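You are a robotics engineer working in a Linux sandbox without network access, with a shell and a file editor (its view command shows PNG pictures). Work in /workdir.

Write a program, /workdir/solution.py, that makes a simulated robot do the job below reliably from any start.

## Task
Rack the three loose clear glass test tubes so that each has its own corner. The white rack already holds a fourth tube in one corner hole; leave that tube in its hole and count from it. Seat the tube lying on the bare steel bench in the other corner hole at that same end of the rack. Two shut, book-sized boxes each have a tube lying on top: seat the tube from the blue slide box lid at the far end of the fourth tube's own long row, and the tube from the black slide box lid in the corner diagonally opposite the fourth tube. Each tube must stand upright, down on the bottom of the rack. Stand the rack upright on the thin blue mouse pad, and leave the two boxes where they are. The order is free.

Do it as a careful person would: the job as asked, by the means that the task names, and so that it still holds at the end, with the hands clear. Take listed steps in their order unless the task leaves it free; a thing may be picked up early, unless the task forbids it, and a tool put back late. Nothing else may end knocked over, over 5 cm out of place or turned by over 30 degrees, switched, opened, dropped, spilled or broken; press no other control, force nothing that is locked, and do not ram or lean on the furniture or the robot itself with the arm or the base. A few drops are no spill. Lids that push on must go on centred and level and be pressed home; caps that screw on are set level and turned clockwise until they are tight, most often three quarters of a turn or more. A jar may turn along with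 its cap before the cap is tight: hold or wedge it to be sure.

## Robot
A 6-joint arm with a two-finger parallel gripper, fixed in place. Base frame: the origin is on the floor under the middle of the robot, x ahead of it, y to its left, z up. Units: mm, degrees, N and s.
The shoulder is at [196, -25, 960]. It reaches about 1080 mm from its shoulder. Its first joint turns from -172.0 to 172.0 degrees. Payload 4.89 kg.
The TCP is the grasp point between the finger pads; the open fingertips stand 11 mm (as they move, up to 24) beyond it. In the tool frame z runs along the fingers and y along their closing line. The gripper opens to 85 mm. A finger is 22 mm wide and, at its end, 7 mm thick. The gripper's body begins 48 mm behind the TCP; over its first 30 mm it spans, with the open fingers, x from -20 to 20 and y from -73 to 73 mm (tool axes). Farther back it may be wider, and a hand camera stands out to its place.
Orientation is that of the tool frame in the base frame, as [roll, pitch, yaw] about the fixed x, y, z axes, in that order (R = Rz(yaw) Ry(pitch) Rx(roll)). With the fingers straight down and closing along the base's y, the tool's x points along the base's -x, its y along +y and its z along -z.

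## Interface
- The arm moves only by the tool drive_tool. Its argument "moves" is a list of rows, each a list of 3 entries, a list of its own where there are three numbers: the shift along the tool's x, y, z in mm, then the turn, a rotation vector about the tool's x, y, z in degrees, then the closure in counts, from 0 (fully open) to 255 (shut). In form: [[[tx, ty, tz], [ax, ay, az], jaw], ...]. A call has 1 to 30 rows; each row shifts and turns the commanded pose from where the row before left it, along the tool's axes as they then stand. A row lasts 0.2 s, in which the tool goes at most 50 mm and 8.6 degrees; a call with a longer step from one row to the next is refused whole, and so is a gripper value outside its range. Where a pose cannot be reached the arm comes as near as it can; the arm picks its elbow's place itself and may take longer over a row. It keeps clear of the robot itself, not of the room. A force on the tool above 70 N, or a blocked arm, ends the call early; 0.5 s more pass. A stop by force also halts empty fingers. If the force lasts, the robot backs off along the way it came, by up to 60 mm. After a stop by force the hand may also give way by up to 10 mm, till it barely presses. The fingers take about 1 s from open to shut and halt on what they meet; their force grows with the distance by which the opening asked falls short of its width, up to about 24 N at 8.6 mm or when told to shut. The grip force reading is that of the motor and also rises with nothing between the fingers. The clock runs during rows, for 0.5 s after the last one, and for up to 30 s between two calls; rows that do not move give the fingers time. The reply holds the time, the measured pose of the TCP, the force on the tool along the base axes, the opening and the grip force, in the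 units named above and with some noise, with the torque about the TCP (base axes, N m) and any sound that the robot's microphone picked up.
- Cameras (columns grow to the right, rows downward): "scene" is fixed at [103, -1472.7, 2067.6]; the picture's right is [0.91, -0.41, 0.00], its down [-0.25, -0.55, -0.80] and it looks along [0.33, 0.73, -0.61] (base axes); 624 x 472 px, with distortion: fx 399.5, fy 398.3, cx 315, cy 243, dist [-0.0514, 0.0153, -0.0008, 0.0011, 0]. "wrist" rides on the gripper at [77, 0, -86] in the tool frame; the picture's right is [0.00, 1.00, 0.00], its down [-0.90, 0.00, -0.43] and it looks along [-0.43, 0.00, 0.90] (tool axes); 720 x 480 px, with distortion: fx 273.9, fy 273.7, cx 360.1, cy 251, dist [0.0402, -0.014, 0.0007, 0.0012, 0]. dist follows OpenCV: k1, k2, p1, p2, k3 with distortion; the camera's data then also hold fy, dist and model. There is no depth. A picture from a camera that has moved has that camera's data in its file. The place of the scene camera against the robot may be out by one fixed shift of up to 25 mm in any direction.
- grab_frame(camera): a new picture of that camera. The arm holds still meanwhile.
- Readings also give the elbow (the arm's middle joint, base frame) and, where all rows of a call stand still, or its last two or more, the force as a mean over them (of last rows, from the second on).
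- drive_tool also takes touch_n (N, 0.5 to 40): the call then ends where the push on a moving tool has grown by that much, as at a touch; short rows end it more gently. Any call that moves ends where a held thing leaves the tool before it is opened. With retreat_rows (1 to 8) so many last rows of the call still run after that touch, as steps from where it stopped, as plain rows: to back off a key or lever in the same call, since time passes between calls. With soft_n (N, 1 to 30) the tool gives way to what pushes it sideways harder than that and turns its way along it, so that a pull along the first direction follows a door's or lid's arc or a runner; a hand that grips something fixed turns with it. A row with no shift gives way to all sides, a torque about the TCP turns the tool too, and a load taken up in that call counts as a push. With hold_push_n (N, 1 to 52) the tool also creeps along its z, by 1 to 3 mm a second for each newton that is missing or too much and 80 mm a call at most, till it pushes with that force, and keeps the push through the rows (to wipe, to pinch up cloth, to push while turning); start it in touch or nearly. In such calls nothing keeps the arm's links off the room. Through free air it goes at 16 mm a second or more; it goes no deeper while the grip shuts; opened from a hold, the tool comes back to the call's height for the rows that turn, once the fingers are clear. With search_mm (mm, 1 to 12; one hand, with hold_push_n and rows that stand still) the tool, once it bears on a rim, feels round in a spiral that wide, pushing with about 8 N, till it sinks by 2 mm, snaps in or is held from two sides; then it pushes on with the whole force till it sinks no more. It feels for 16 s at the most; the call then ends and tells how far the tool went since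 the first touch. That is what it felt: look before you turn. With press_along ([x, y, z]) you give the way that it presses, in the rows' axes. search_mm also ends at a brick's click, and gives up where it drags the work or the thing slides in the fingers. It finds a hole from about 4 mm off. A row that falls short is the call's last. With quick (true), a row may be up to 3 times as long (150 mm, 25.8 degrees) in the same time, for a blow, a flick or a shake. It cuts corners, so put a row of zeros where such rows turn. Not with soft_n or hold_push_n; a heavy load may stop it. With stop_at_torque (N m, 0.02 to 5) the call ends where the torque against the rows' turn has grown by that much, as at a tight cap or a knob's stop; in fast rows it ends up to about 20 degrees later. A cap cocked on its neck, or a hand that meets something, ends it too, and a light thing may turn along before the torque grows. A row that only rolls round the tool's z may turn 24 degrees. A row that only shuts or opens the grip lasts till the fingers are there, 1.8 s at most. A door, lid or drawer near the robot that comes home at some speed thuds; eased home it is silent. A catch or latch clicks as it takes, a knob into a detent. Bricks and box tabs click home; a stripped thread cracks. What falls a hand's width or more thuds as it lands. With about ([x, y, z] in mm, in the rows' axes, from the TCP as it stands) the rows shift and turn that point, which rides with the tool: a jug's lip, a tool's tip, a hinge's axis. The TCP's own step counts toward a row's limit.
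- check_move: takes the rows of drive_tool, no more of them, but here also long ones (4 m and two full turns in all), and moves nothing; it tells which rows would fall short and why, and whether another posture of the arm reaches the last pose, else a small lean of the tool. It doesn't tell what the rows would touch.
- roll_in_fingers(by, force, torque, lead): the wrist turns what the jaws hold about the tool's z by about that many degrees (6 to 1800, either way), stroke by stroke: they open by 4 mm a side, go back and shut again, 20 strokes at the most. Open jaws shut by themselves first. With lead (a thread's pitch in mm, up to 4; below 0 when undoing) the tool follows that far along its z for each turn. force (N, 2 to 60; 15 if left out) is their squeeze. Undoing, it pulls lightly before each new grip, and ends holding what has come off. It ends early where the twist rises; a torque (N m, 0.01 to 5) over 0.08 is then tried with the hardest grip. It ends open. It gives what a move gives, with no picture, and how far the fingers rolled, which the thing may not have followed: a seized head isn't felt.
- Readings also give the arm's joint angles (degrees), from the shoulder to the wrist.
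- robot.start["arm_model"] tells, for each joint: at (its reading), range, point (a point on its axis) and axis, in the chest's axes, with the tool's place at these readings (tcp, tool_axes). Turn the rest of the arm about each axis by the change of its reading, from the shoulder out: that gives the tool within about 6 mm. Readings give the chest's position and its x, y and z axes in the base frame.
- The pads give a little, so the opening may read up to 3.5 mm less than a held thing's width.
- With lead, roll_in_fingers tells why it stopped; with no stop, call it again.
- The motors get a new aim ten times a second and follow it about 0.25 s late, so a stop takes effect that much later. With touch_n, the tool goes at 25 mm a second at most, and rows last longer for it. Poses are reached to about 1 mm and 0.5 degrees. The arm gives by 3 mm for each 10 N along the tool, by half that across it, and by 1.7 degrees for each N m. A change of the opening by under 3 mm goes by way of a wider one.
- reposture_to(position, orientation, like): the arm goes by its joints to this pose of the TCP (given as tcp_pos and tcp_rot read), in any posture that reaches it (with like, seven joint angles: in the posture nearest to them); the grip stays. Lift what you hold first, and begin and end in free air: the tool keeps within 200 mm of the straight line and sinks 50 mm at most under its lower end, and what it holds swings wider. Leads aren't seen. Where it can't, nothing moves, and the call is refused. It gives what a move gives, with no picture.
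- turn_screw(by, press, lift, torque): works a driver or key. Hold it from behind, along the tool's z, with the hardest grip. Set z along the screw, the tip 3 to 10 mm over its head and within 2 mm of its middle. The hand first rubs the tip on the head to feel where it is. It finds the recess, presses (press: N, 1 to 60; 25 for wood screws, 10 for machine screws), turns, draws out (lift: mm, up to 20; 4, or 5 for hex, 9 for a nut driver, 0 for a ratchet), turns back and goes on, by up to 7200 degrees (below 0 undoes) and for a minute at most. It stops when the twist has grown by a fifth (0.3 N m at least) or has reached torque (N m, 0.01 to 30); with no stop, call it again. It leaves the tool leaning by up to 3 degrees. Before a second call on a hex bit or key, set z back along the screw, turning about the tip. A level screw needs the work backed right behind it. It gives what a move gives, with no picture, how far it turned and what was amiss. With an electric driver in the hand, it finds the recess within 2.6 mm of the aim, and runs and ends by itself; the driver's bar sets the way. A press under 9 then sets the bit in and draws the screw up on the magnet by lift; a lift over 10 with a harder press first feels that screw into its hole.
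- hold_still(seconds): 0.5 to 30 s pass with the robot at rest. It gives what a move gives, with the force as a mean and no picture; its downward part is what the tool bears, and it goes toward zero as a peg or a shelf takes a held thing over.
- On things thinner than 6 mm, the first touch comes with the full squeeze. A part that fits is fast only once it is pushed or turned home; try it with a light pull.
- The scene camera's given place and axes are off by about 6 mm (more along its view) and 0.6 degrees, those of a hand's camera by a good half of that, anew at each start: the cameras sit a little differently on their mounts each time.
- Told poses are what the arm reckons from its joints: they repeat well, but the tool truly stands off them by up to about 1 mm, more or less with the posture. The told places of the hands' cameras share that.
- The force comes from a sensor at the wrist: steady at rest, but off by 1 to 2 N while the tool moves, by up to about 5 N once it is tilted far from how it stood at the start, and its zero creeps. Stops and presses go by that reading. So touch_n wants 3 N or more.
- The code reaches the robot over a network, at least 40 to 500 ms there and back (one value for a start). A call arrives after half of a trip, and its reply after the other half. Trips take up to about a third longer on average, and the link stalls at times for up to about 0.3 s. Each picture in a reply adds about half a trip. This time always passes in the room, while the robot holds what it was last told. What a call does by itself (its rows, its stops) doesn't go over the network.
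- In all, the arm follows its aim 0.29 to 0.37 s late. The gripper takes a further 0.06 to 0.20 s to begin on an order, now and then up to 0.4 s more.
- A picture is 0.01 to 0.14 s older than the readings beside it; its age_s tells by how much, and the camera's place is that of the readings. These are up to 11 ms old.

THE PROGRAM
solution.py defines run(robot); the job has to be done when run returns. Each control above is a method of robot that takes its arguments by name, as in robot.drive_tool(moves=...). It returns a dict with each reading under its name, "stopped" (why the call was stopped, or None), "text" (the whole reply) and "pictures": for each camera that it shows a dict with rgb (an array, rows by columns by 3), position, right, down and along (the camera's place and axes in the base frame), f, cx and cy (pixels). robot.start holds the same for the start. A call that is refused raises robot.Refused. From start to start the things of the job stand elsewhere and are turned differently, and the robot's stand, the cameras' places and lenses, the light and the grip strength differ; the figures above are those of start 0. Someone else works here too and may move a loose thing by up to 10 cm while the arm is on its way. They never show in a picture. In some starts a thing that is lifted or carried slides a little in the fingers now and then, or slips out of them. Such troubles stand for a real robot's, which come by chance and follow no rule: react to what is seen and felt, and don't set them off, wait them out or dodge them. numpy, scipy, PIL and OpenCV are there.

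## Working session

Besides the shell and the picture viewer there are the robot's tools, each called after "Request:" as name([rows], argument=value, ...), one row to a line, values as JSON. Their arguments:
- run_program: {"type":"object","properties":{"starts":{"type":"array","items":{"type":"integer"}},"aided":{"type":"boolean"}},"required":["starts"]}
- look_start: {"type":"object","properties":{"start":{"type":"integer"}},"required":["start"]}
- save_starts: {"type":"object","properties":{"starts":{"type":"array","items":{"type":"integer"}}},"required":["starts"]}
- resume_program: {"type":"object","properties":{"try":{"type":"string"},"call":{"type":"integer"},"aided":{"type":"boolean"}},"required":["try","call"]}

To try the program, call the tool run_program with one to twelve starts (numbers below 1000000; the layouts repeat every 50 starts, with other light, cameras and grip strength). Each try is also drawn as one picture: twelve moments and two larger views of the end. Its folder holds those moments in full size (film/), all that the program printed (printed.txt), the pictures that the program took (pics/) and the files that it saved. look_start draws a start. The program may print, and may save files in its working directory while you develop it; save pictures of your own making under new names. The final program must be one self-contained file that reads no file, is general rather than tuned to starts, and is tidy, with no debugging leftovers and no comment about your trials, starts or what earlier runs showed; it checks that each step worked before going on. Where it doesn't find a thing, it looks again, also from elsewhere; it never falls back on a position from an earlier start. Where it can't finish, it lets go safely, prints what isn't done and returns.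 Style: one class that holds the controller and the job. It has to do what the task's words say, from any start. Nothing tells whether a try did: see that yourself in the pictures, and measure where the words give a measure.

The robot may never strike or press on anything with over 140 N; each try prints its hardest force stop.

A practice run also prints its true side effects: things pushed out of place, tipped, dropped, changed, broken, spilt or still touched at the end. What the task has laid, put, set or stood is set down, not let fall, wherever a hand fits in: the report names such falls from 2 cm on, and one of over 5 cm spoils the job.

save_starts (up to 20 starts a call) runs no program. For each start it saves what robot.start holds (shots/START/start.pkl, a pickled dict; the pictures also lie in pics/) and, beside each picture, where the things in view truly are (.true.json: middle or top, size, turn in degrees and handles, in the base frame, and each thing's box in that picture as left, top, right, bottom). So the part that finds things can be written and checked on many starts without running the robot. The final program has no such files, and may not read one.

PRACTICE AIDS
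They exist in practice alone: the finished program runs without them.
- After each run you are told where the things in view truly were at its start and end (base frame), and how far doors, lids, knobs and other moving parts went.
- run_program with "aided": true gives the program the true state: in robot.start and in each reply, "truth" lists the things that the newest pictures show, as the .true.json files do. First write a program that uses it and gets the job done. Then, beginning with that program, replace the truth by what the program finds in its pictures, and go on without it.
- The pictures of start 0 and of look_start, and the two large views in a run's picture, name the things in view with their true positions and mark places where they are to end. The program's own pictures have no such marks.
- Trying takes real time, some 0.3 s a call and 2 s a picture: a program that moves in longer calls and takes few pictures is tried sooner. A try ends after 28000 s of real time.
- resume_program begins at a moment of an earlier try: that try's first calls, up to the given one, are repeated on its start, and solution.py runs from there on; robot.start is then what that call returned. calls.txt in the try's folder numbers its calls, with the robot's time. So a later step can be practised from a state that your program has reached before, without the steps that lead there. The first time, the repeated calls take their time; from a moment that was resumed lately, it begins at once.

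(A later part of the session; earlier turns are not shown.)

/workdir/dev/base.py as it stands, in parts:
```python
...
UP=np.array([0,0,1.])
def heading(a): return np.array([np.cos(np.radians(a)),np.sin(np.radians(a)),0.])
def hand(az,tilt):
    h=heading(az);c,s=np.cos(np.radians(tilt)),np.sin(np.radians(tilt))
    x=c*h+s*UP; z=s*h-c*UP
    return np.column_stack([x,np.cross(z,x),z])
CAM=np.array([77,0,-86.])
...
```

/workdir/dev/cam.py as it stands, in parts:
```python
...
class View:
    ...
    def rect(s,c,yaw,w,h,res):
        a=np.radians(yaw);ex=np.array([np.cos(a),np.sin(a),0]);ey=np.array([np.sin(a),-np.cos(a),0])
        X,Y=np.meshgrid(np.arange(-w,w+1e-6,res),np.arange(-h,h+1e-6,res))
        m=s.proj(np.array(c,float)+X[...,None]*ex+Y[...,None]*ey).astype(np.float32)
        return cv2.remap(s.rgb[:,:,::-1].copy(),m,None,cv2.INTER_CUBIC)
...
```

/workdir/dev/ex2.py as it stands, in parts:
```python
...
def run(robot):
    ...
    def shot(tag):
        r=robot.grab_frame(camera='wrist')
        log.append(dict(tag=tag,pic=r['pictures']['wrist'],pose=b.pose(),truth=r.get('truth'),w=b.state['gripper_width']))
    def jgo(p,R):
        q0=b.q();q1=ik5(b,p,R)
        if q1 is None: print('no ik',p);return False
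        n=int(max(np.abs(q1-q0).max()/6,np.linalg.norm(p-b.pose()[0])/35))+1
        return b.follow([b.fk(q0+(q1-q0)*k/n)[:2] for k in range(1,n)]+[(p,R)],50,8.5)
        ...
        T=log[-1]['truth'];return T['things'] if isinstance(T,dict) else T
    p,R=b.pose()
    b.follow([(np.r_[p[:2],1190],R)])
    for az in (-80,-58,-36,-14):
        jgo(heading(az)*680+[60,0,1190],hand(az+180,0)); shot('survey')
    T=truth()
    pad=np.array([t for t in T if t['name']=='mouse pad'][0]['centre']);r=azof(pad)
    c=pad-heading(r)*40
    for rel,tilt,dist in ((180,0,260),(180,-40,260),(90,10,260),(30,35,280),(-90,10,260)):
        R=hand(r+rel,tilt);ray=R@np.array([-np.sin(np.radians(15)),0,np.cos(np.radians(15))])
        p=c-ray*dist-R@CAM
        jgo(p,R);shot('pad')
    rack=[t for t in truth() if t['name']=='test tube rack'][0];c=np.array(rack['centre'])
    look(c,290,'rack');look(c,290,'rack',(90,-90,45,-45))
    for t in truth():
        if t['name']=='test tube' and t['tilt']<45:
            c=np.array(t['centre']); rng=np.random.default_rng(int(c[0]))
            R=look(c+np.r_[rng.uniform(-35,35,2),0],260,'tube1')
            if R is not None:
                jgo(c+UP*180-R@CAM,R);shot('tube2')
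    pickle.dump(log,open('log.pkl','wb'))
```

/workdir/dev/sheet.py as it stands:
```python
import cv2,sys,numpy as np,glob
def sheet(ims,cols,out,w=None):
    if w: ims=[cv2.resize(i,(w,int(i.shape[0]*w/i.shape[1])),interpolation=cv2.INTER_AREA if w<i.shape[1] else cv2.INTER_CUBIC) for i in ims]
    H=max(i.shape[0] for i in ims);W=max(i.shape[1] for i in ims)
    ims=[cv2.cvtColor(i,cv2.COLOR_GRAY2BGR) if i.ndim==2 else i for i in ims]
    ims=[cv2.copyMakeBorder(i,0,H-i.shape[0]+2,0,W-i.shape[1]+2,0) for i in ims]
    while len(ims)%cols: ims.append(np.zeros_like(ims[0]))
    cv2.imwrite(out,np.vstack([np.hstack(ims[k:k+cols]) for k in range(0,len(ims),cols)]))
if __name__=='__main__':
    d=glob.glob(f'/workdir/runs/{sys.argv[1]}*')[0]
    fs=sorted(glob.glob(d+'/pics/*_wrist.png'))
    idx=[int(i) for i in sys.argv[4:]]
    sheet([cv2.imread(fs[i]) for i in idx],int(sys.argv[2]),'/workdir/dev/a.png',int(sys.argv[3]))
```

Request:
run_program(starts=[0,1,3,5], aided=true)

```text
start 0: the program ran to its end; ended at 94 s after 46 calls; force stops 0; side effects: none; picture: runs/006_start0/film.png
truly, at the start (base frame, mm): test tube middle [496.0, -386.0, 858.0], turned -144.0 degrees; rack top [482.0, -677.0, 854.0], turned 154.0 degrees; tube stand middle [1329.0, 252.0, 1210.0], turned -147.0 degrees; test tube middle [786.0, -259.0, 893.0], turned -134.0 degrees; rack top [361.0, -581.0, 854.0], turned 154.0 degrees; test tube middle [212.0, -787.0, 893.0], turned -59.0 degrees; rack top [347.0, -610.0, 854.0], turned 154.0 degrees; test tube rack middle [422.0, -629.0, 887.0], turned 154.0 degrees; mouse pad middle [699.0, -477.0, 851.0], turned -130.0 degrees; slide box lid middle [234.0, -799.0, 881.0], turned -45.0 degrees; slide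 box middle [234.0, -799.0, 864.0], turned -45.0 degrees
truly, at the end (base frame, mm): test tube middle [496.0, -386.0, 858.0], turned -144.0 degrees; rack top [482.0, -677.0, 854.0], turned 154.0 degrees; tube stand middle [1329.0, 252.0, 1210.0], turned -147.0 degrees; test tube middle [786.0, -259.0, 893.0], turned -134.0 degrees; rack top [361.0, -581.0, 854.0], turned 154.0 degrees; test tube middle [212.0, -787.0, 893.0], turned -59.0 degrees; rack top [347.0, -610.0, 854.0], turned 154.0 degrees; test tube rack middle [422.0, -629.0, 887.0], turned 154.0 degrees; mouse pad middle [699.0, -477.0, 851.0], turned -130.0 degrees; slide box lid middle [234.0, -799.0, 881.0], turned -45.0 degrees; slide box middle [234.0, -799.0, 864.0], turned -45.0 degrees; small beaker middle [378.0, -923.0, 898.0], turned -141.0 degrees; small beaker middle [308.0, -1008.0, 898.0], turned -127.0 degrees; dial middle [244.0, -1071.0, 898.0], turned to 0.0 degrees (shut 0.0, open 355.0); lab timer middle [244.0, -1071.0, 867.0], turned -130.0 degrees; sample cup middle [463.0, -831.0, 868.0], turned -144.0 degrees
truly, parts that move: monitor screen turns from -5 (shut) to 21 (open) degrees: 9 at the start, 9 to 9 on the way, 9 at the end; monitor power button slides from 0 (shut) to 1 (open) mm: -0 at the start, -0 to -0 on the way, -0 at the end; monitor menu button slides from 0 (shut) to 1 (open) mm: -0 at the start, -0 to -0 on the way, -0 at the end; monitor auto adjust button slides from 0 (shut) to 1 (open) mm: -0 at the start, -0 to -0 on the way, -0 at the end; monitor dimmer button slides from 0 (shut) to 1 (open) mm: -0 at the start, -0 to -0 on the way, -0 at the end; monitor brighter button slides from 0 (shut) to 1 (open) mm: -0 at the start, -0 to -0 on the way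, -0 at the end; dial turns from 0 (shut) to 355 (open) degrees: 0 at the start, 0 to 0 on the way, 0 at the end

start 1: the program ran to its end; ended at 83 s after 46 calls; force stops 0; side effects: none; picture: runs/006_start1/film.png
truly, at the start (base frame, mm): test tube middle [514.0, -394.0, 858.0], turned 36.0 degrees; rack top [341.0, -725.0, 854.0], turned 66.0 degrees; tube stand middle [1525.0, 104.0, 1210.0], turned -135.0 degrees; test tube middle [769.0, -252.0, 893.0], turned -176.0 degrees; rack top [432.0, -601.0, 854.0], turned 66.0 degrees; test tube middle [217.0, -759.0, 893.0], turned -86.0 degrees; rack top [402.0, -588.0, 854.0], turned 66.0 degrees; test tube rack middle [386.0, -663.0, 887.0], turned 66.0 degrees; mouse pad middle [643.0, -486.0, 851.0], turned -133.0 degrees; test tube middle [373.0, -744.0, 929.0], turned -46.0 degrees; slide box lid middle [233.0, -799.0, 881.0], turned -45.0 degrees; slide box middle [233.0, -799.0, 864.0], turned -45.0 degrees
truly, at the end (base frame, mm): test tube middle [514.0, -394.0, 858.0], turned 36.0 degrees; rack top [341.0, -725.0, 854.0], turned 66.0 degrees; tube stand middle [1525.0, 104.0, 1210.0], turned -135.0 degrees; test tube middle [769.0, -252.0, 893.0], turned -176.0 degrees; rack top [432.0, -601.0, 854.0], turned 66.0 degrees; test tube middle [217.0, -759.0, 893.0], turned -86.0 degrees; rack top [402.0, -588.0, 854.0], turned 66.0 degrees; test tube rack middle [386.0, -663.0, 887.0], turned 66.0 degrees; mouse pad middle [643.0, -486.0, 851.0], turned -133.0 degrees; slide box lid middle [233.0, -799.0, 881.0], turned -45.0 degrees; slide box middle [233.0, -799.0, 864.0], turned -45.0 degrees; test tube middle [373.0, -744.0, 929.0], turned -46.0 degrees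; small beaker middle [378.0, -923.0, 898.0], turned -141.0 degrees; small beaker middle [308.0, -1008.0, 898.0], turned -127.0 degrees; dial middle [244.0, -1071.0, 898.0], turned to 0.0 degrees (shut 0.0, open 355.0); sample cup middle [463.0, -831.0, 868.0], turned -144.0 degrees
truly, parts that move: monitor screen turns from -5 (shut) to 21 (open) degrees: 9 at the start, 9 to 9 on the way, 9 at the end; monitor dimmer button slides from 0 (shut) to 1 (open) mm: -0 at the start, -0 to -0 on the way, -0 at the end; monitor power button slides from 0 (shut) to 1 (open) mm: -0 at the start, -0 to -0 on the way, -0 at the end; monitor menu button slides from 0 (shut) to 1 (open) mm: -0 at the start, -0 to -0 on the way, -0 at the end; monitor auto adjust button slides from 0 (shut) to 1 (open) mm: -0 at the start, -0 to -0 on the way, -0 at the end; monitor brighter button slides from 0 (shut) to 1 (open) mm: -0 at the start, -0 to -0 on the way, -0 at the end; dial turns from 0 (shut) to 355 (open) degrees: 0 at the start, 0 to 0 on the way, 0 at the end

start 3: the program ran to its end; ended at 83 s after 46 calls; force stops 0; side effects: none; picture: runs/006_start3/film.png
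truly, at the start (base frame, mm): test tube middle [542.0, -377.0, 858.0], turned -121.0 degrees; rack top [386.0, -684.0, 854.0], turned 93.0 degrees; tube stand middle [1534.0, 41.0, 1210.0], turned -139.0 degrees; test tube middle [827.0, -284.0, 893.0], turned -168.0 degrees; rack top [409.0, -532.0, 854.0], turned 93.0 degrees; test tube middle [284.0, -783.0, 893.0], turned 143.0 degrees; rack top [377.0, -534.0, 854.0], turned 93.0 degrees; test tube rack middle [398.0, -608.0, 887.0], turned 93.0 degrees; mouse pad middle [699.0, -477.0, 851.0], turned -130.0 degrees; test tube middle [423.0, -686.0, 929.0], turned -19.0 degrees
truly, at the end (base frame, mm): test tube middle [542.0, -377.0, 858.0], turned -121.0 degrees; rack top [386.0, -684.0, 854.0], turned 93.0 degrees; tube stand middle [1534.0, 41.0, 1210.0], turned -139.0 degrees; test tube middle [827.0, -284.0, 893.0], turned -168.0 degrees; rack top [409.0, -532.0, 854.0], turned 93.0 degrees; test tube middle [284.0, -783.0, 893.0], turned 143.0 degrees; rack top [377.0, -534.0, 854.0], turned 93.0 degrees; test tube rack middle [398.0, -608.0, 887.0], turned 93.0 degrees; mouse pad middle [699.0, -477.0, 851.0], turned -130.0 degrees; slide box lid middle [234.0, -799.0, 881.0], turned -45.0 degrees; slide box middle [234.0, -799.0, 864.0], turned -45.0 degrees; test tube middle [423.0, -686.0, 929.0], turned -19.0 degrees; small beaker middle [378.0, -923.0, 898.0], turned -141.0 degrees; sample cup middle [463.0, -831.0, 868.0], turned -144.0 degrees; small beaker middle [308.0, -1008.0, 898.0], turned -127.0 degrees; dial middle [244.0, -1071.0, 898.0], turned to 0.0 degrees (shut 0.0, open 355.0)
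truly, parts that move: monitor screen turns from -5 (shut) to 21 (open) degrees: 9 at the start, 9 to 9 on the way, 9 at the end; monitor brighter button slides from 0 (shut) to 1 (open) mm: -0 at the start, -0 to -0 on the way, -0 at the end; monitor dimmer button slides from 0 (shut) to 1 (open) mm: -0 at the start, -0 to -0 on the way, -0 at the end; monitor power button slides from 0 (shut) to 1 (open) mm: -0 at the start, -0 to -0 on the way, -0 at the end; monitor menu button slides from 0 (shut) to 1 (open) mm: -0 at the start, -0 to -0 on the way, -0 at the end; monitor auto adjust button slides from 0 (shut) to 1 (open) mm: -0 at the start, -0 to -0 on the way, -0 at the end; dial turns from 0 (shut) to 355 (open) degrees: 0 at the start, 0 to 0 on the way, 0 at the end

start 5: the program ran to its end; ended at 78 s after 46 calls; force stops 0; side effects: none; picture: runs/006_start5/film.png
truly, at the start (base frame, mm): test tube middle [582.0, -350.0, 858.0], turned -160.0 degrees; rack top [360.0, -678.0, 854.0], turned 45.0 degrees; tube stand middle [1448.0, 33.0, 1210.0], turned -109.0 degrees; test tube middle [793.0, -238.0, 893.0], turned -137.0 degrees; rack top [489.0, -594.0, 854.0], turned 45.0 degrees; test tube middle [213.0, -746.0, 892.0], turned -47.0 degrees; rack top [466.0, -572.0, 854.0], turned 45.0 degrees; test tube rack middle [424.0, -636.0, 887.0], turned 45.0 degrees; mouse pad middle [664.0, -512.0, 851.0], turned -130.0 degrees; test tube middle [384.0, -707.0, 929.0], turned -67.0 degrees; slide box lid middle [198.0, -834.0, 881.0], turned -45.0 degrees; slide box middle [198.0, -834.0, 864.0], turned -45.0 degrees
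truly, at the end (base frame, mm): test tube middle [582.0, -350.0, 858.0], turned -160.0 degrees; rack top [360.0, -678.0, 854.0], turned 45.0 degrees; tube stand middle [1448.0, 33.0, 1210.0], turned -109.0 degrees; test tube middle [793.0, -238.0, 893.0], turned -137.0 degrees; rack top [489.0, -594.0, 854.0], turned 45.0 degrees; test tube middle [213.0, -746.0, 892.0], turned -47.0 degrees; rack top [466.0, -572.0, 854.0], turned 45.0 degrees; test tube rack middle [424.0, -636.0, 887.0], turned 45.0 degrees; mouse pad middle [664.0, -512.0, 851.0], turned -130.0 degrees; slide box lid middle [198.0, -834.0, 881.0], turned -45.0 degrees; slide box middle [198.0, -834.0, 864.0], turned -45.0 degrees; test tube middle [384.0, -707.0, 929.0], turned -67.0 degrees; small beaker middle [343.0, -958.0, 898.0], turned -141.0 degrees; sample cup middle [428.0, -866.0, 868.0], turned -144.0 degrees; small beaker middle [272.0, -1043.0, 898.0], turned -127.0 degrees; sample cup middle [481.0, -792.0, 868.0], turned -121.0 degrees
truly, parts that move: monitor screen turns from -5 (shut) to 21 (open) degrees: 9 at the start, 9 to 9 on the way, 9 at the end; monitor brighter button slides from 0 (shut) to 1 (open) mm: -0 at the start, -0 to -0 on the way, -0 at the end; monitor dimmer button slides from 0 (shut) to 1 (open) mm: -0 at the start, -0 to -0 on the way, -0 at the end; monitor auto adjust button slides from 0 (shut) to 1 (open) mm: -0 at the start, -0 to -0 on the way, -0 at the end; monitor power button slides from 0 (shut) to 1 (open) mm: -0 at the start, -0 to -0 on the way, -0 at the end; monitor menu button slides from 0 (shut) to 1 (open) mm: -0 at the start, -0 to -0 on the way, -0 at the end; lift clamp knob turns from 0 (shut) to 90 (open) degrees: 0 at the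 start, 0 to 0 on the way, 0 at the end
```

```bash
cd /workdir/dev; cat >> cam.py <<'E'
def load(run,start):
    return pickle.load(open(glob.glob(f'/workdir/runs/{run}_start{start}/log.pkl')[0],'rb'))
E
python3 - <<'E'
from cam import *
from sheet import sheet
L=load('006',3)
sheet([l['pic']['rgb'][:,:,::-1] for l in L[:16]],4,'a.png',490)
ims=[]
for s in (0,1,3,5):
    L=load('006',s);T=[t for t in L[-1]['truth'] if t['name']=='test tube' and t['tilt']<45]
    for l,t in zip([l for l in L if l['tag']=='tube2'],T):
        ims.append(View(l['pic']).rect(t['centre'],t['yaw'],95,20,0.3))
sheet(ims,3,'b.png')
E
```

```text
(no output)
```

View /workdir/dev/a.png

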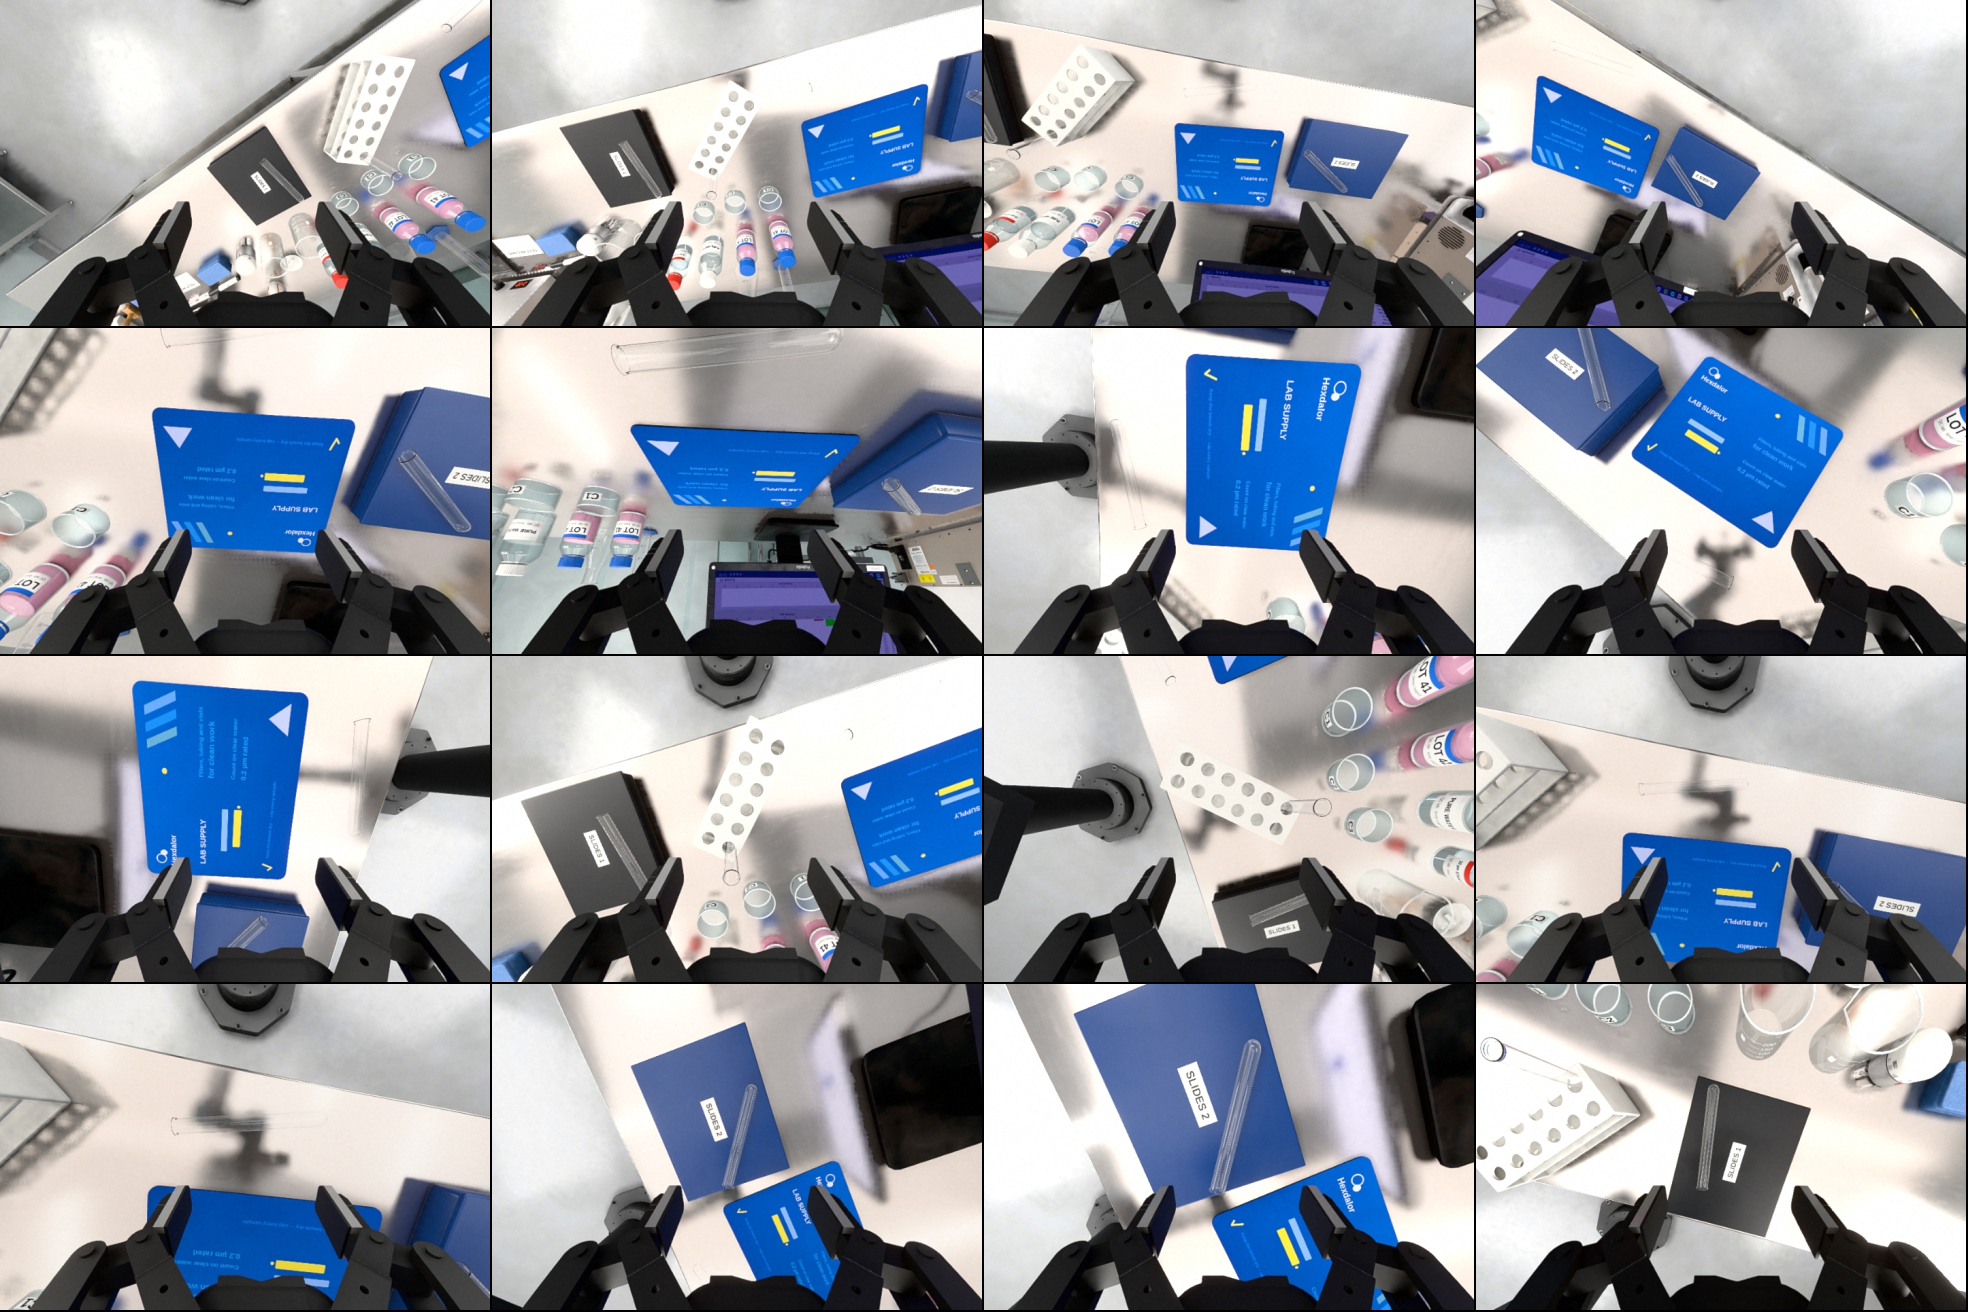

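View /workdir/dev/b.png

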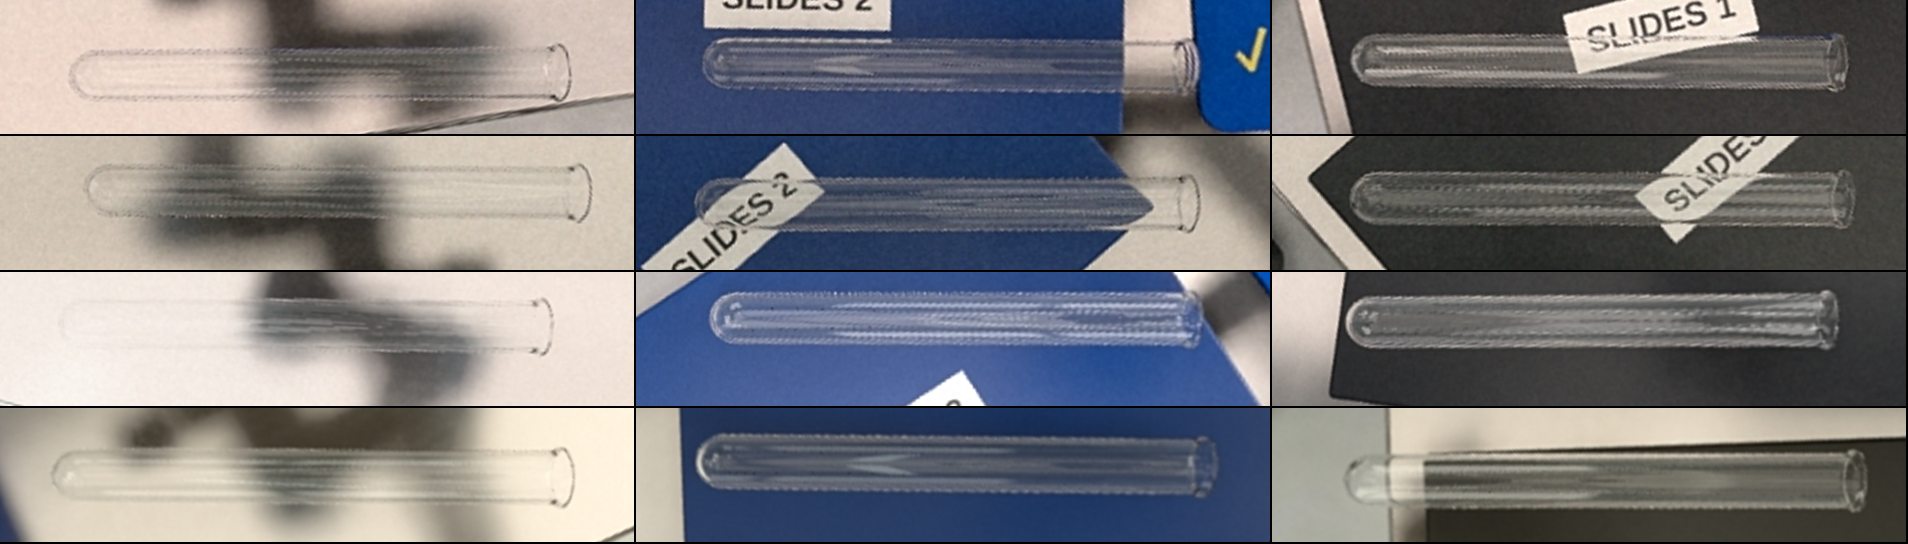

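```bash
cd /workdir; python3 - <<'E'
s=open('dev/ex2.py').read()
s=s.replace("""    for rel,tilt,dist in""","""    for az in (-55,-40,-25):
        jgo(heading(az)*560+[60,0,1010],hand(az+180,-25)); shot('low')
    for rel,tilt,dist in""")
s=s.replace("""jgo(c+UP*180-R@CAM,R);shot('tube2')""","""jgo(c+UP*180-R@CAM,R);shot('tube2')
                for e in (-70,70):
                    if jgo(c+heading(t['yaw'])*e+UP*170-R@CAM,R): shot('tube3')""")
s=s.replace("p=c-ray*dist-R@CAM","p=c-ray*dist-R@CAM").replace("(180,-40,260)","(180,-30,280)")
s=s.replace("        r=robot.grab_frame","        b.state=robot.hold_still(seconds=0.5)\n        r=robot.grab_frame")
open('dev/ex2.py','w').write(s)
E
cat dev/base.py dev/ex2.py > solution.py; cd dev; python3 - <<'E'
from cam import *
from sheet import sheet
ims=[]
for i in range(6,30):
    im=pickle.load(open(f'../shots/{i}/start.pkl','rb'))['pictures']['wrist']['rgb'][:,:,::-1].copy()
    cv2.putText(im,str(i),(5,50),0,2,(0,0,255),3);ims.append(im)
sheet(ims,6,'a.png',320)
E
```

```text
(no output)
```

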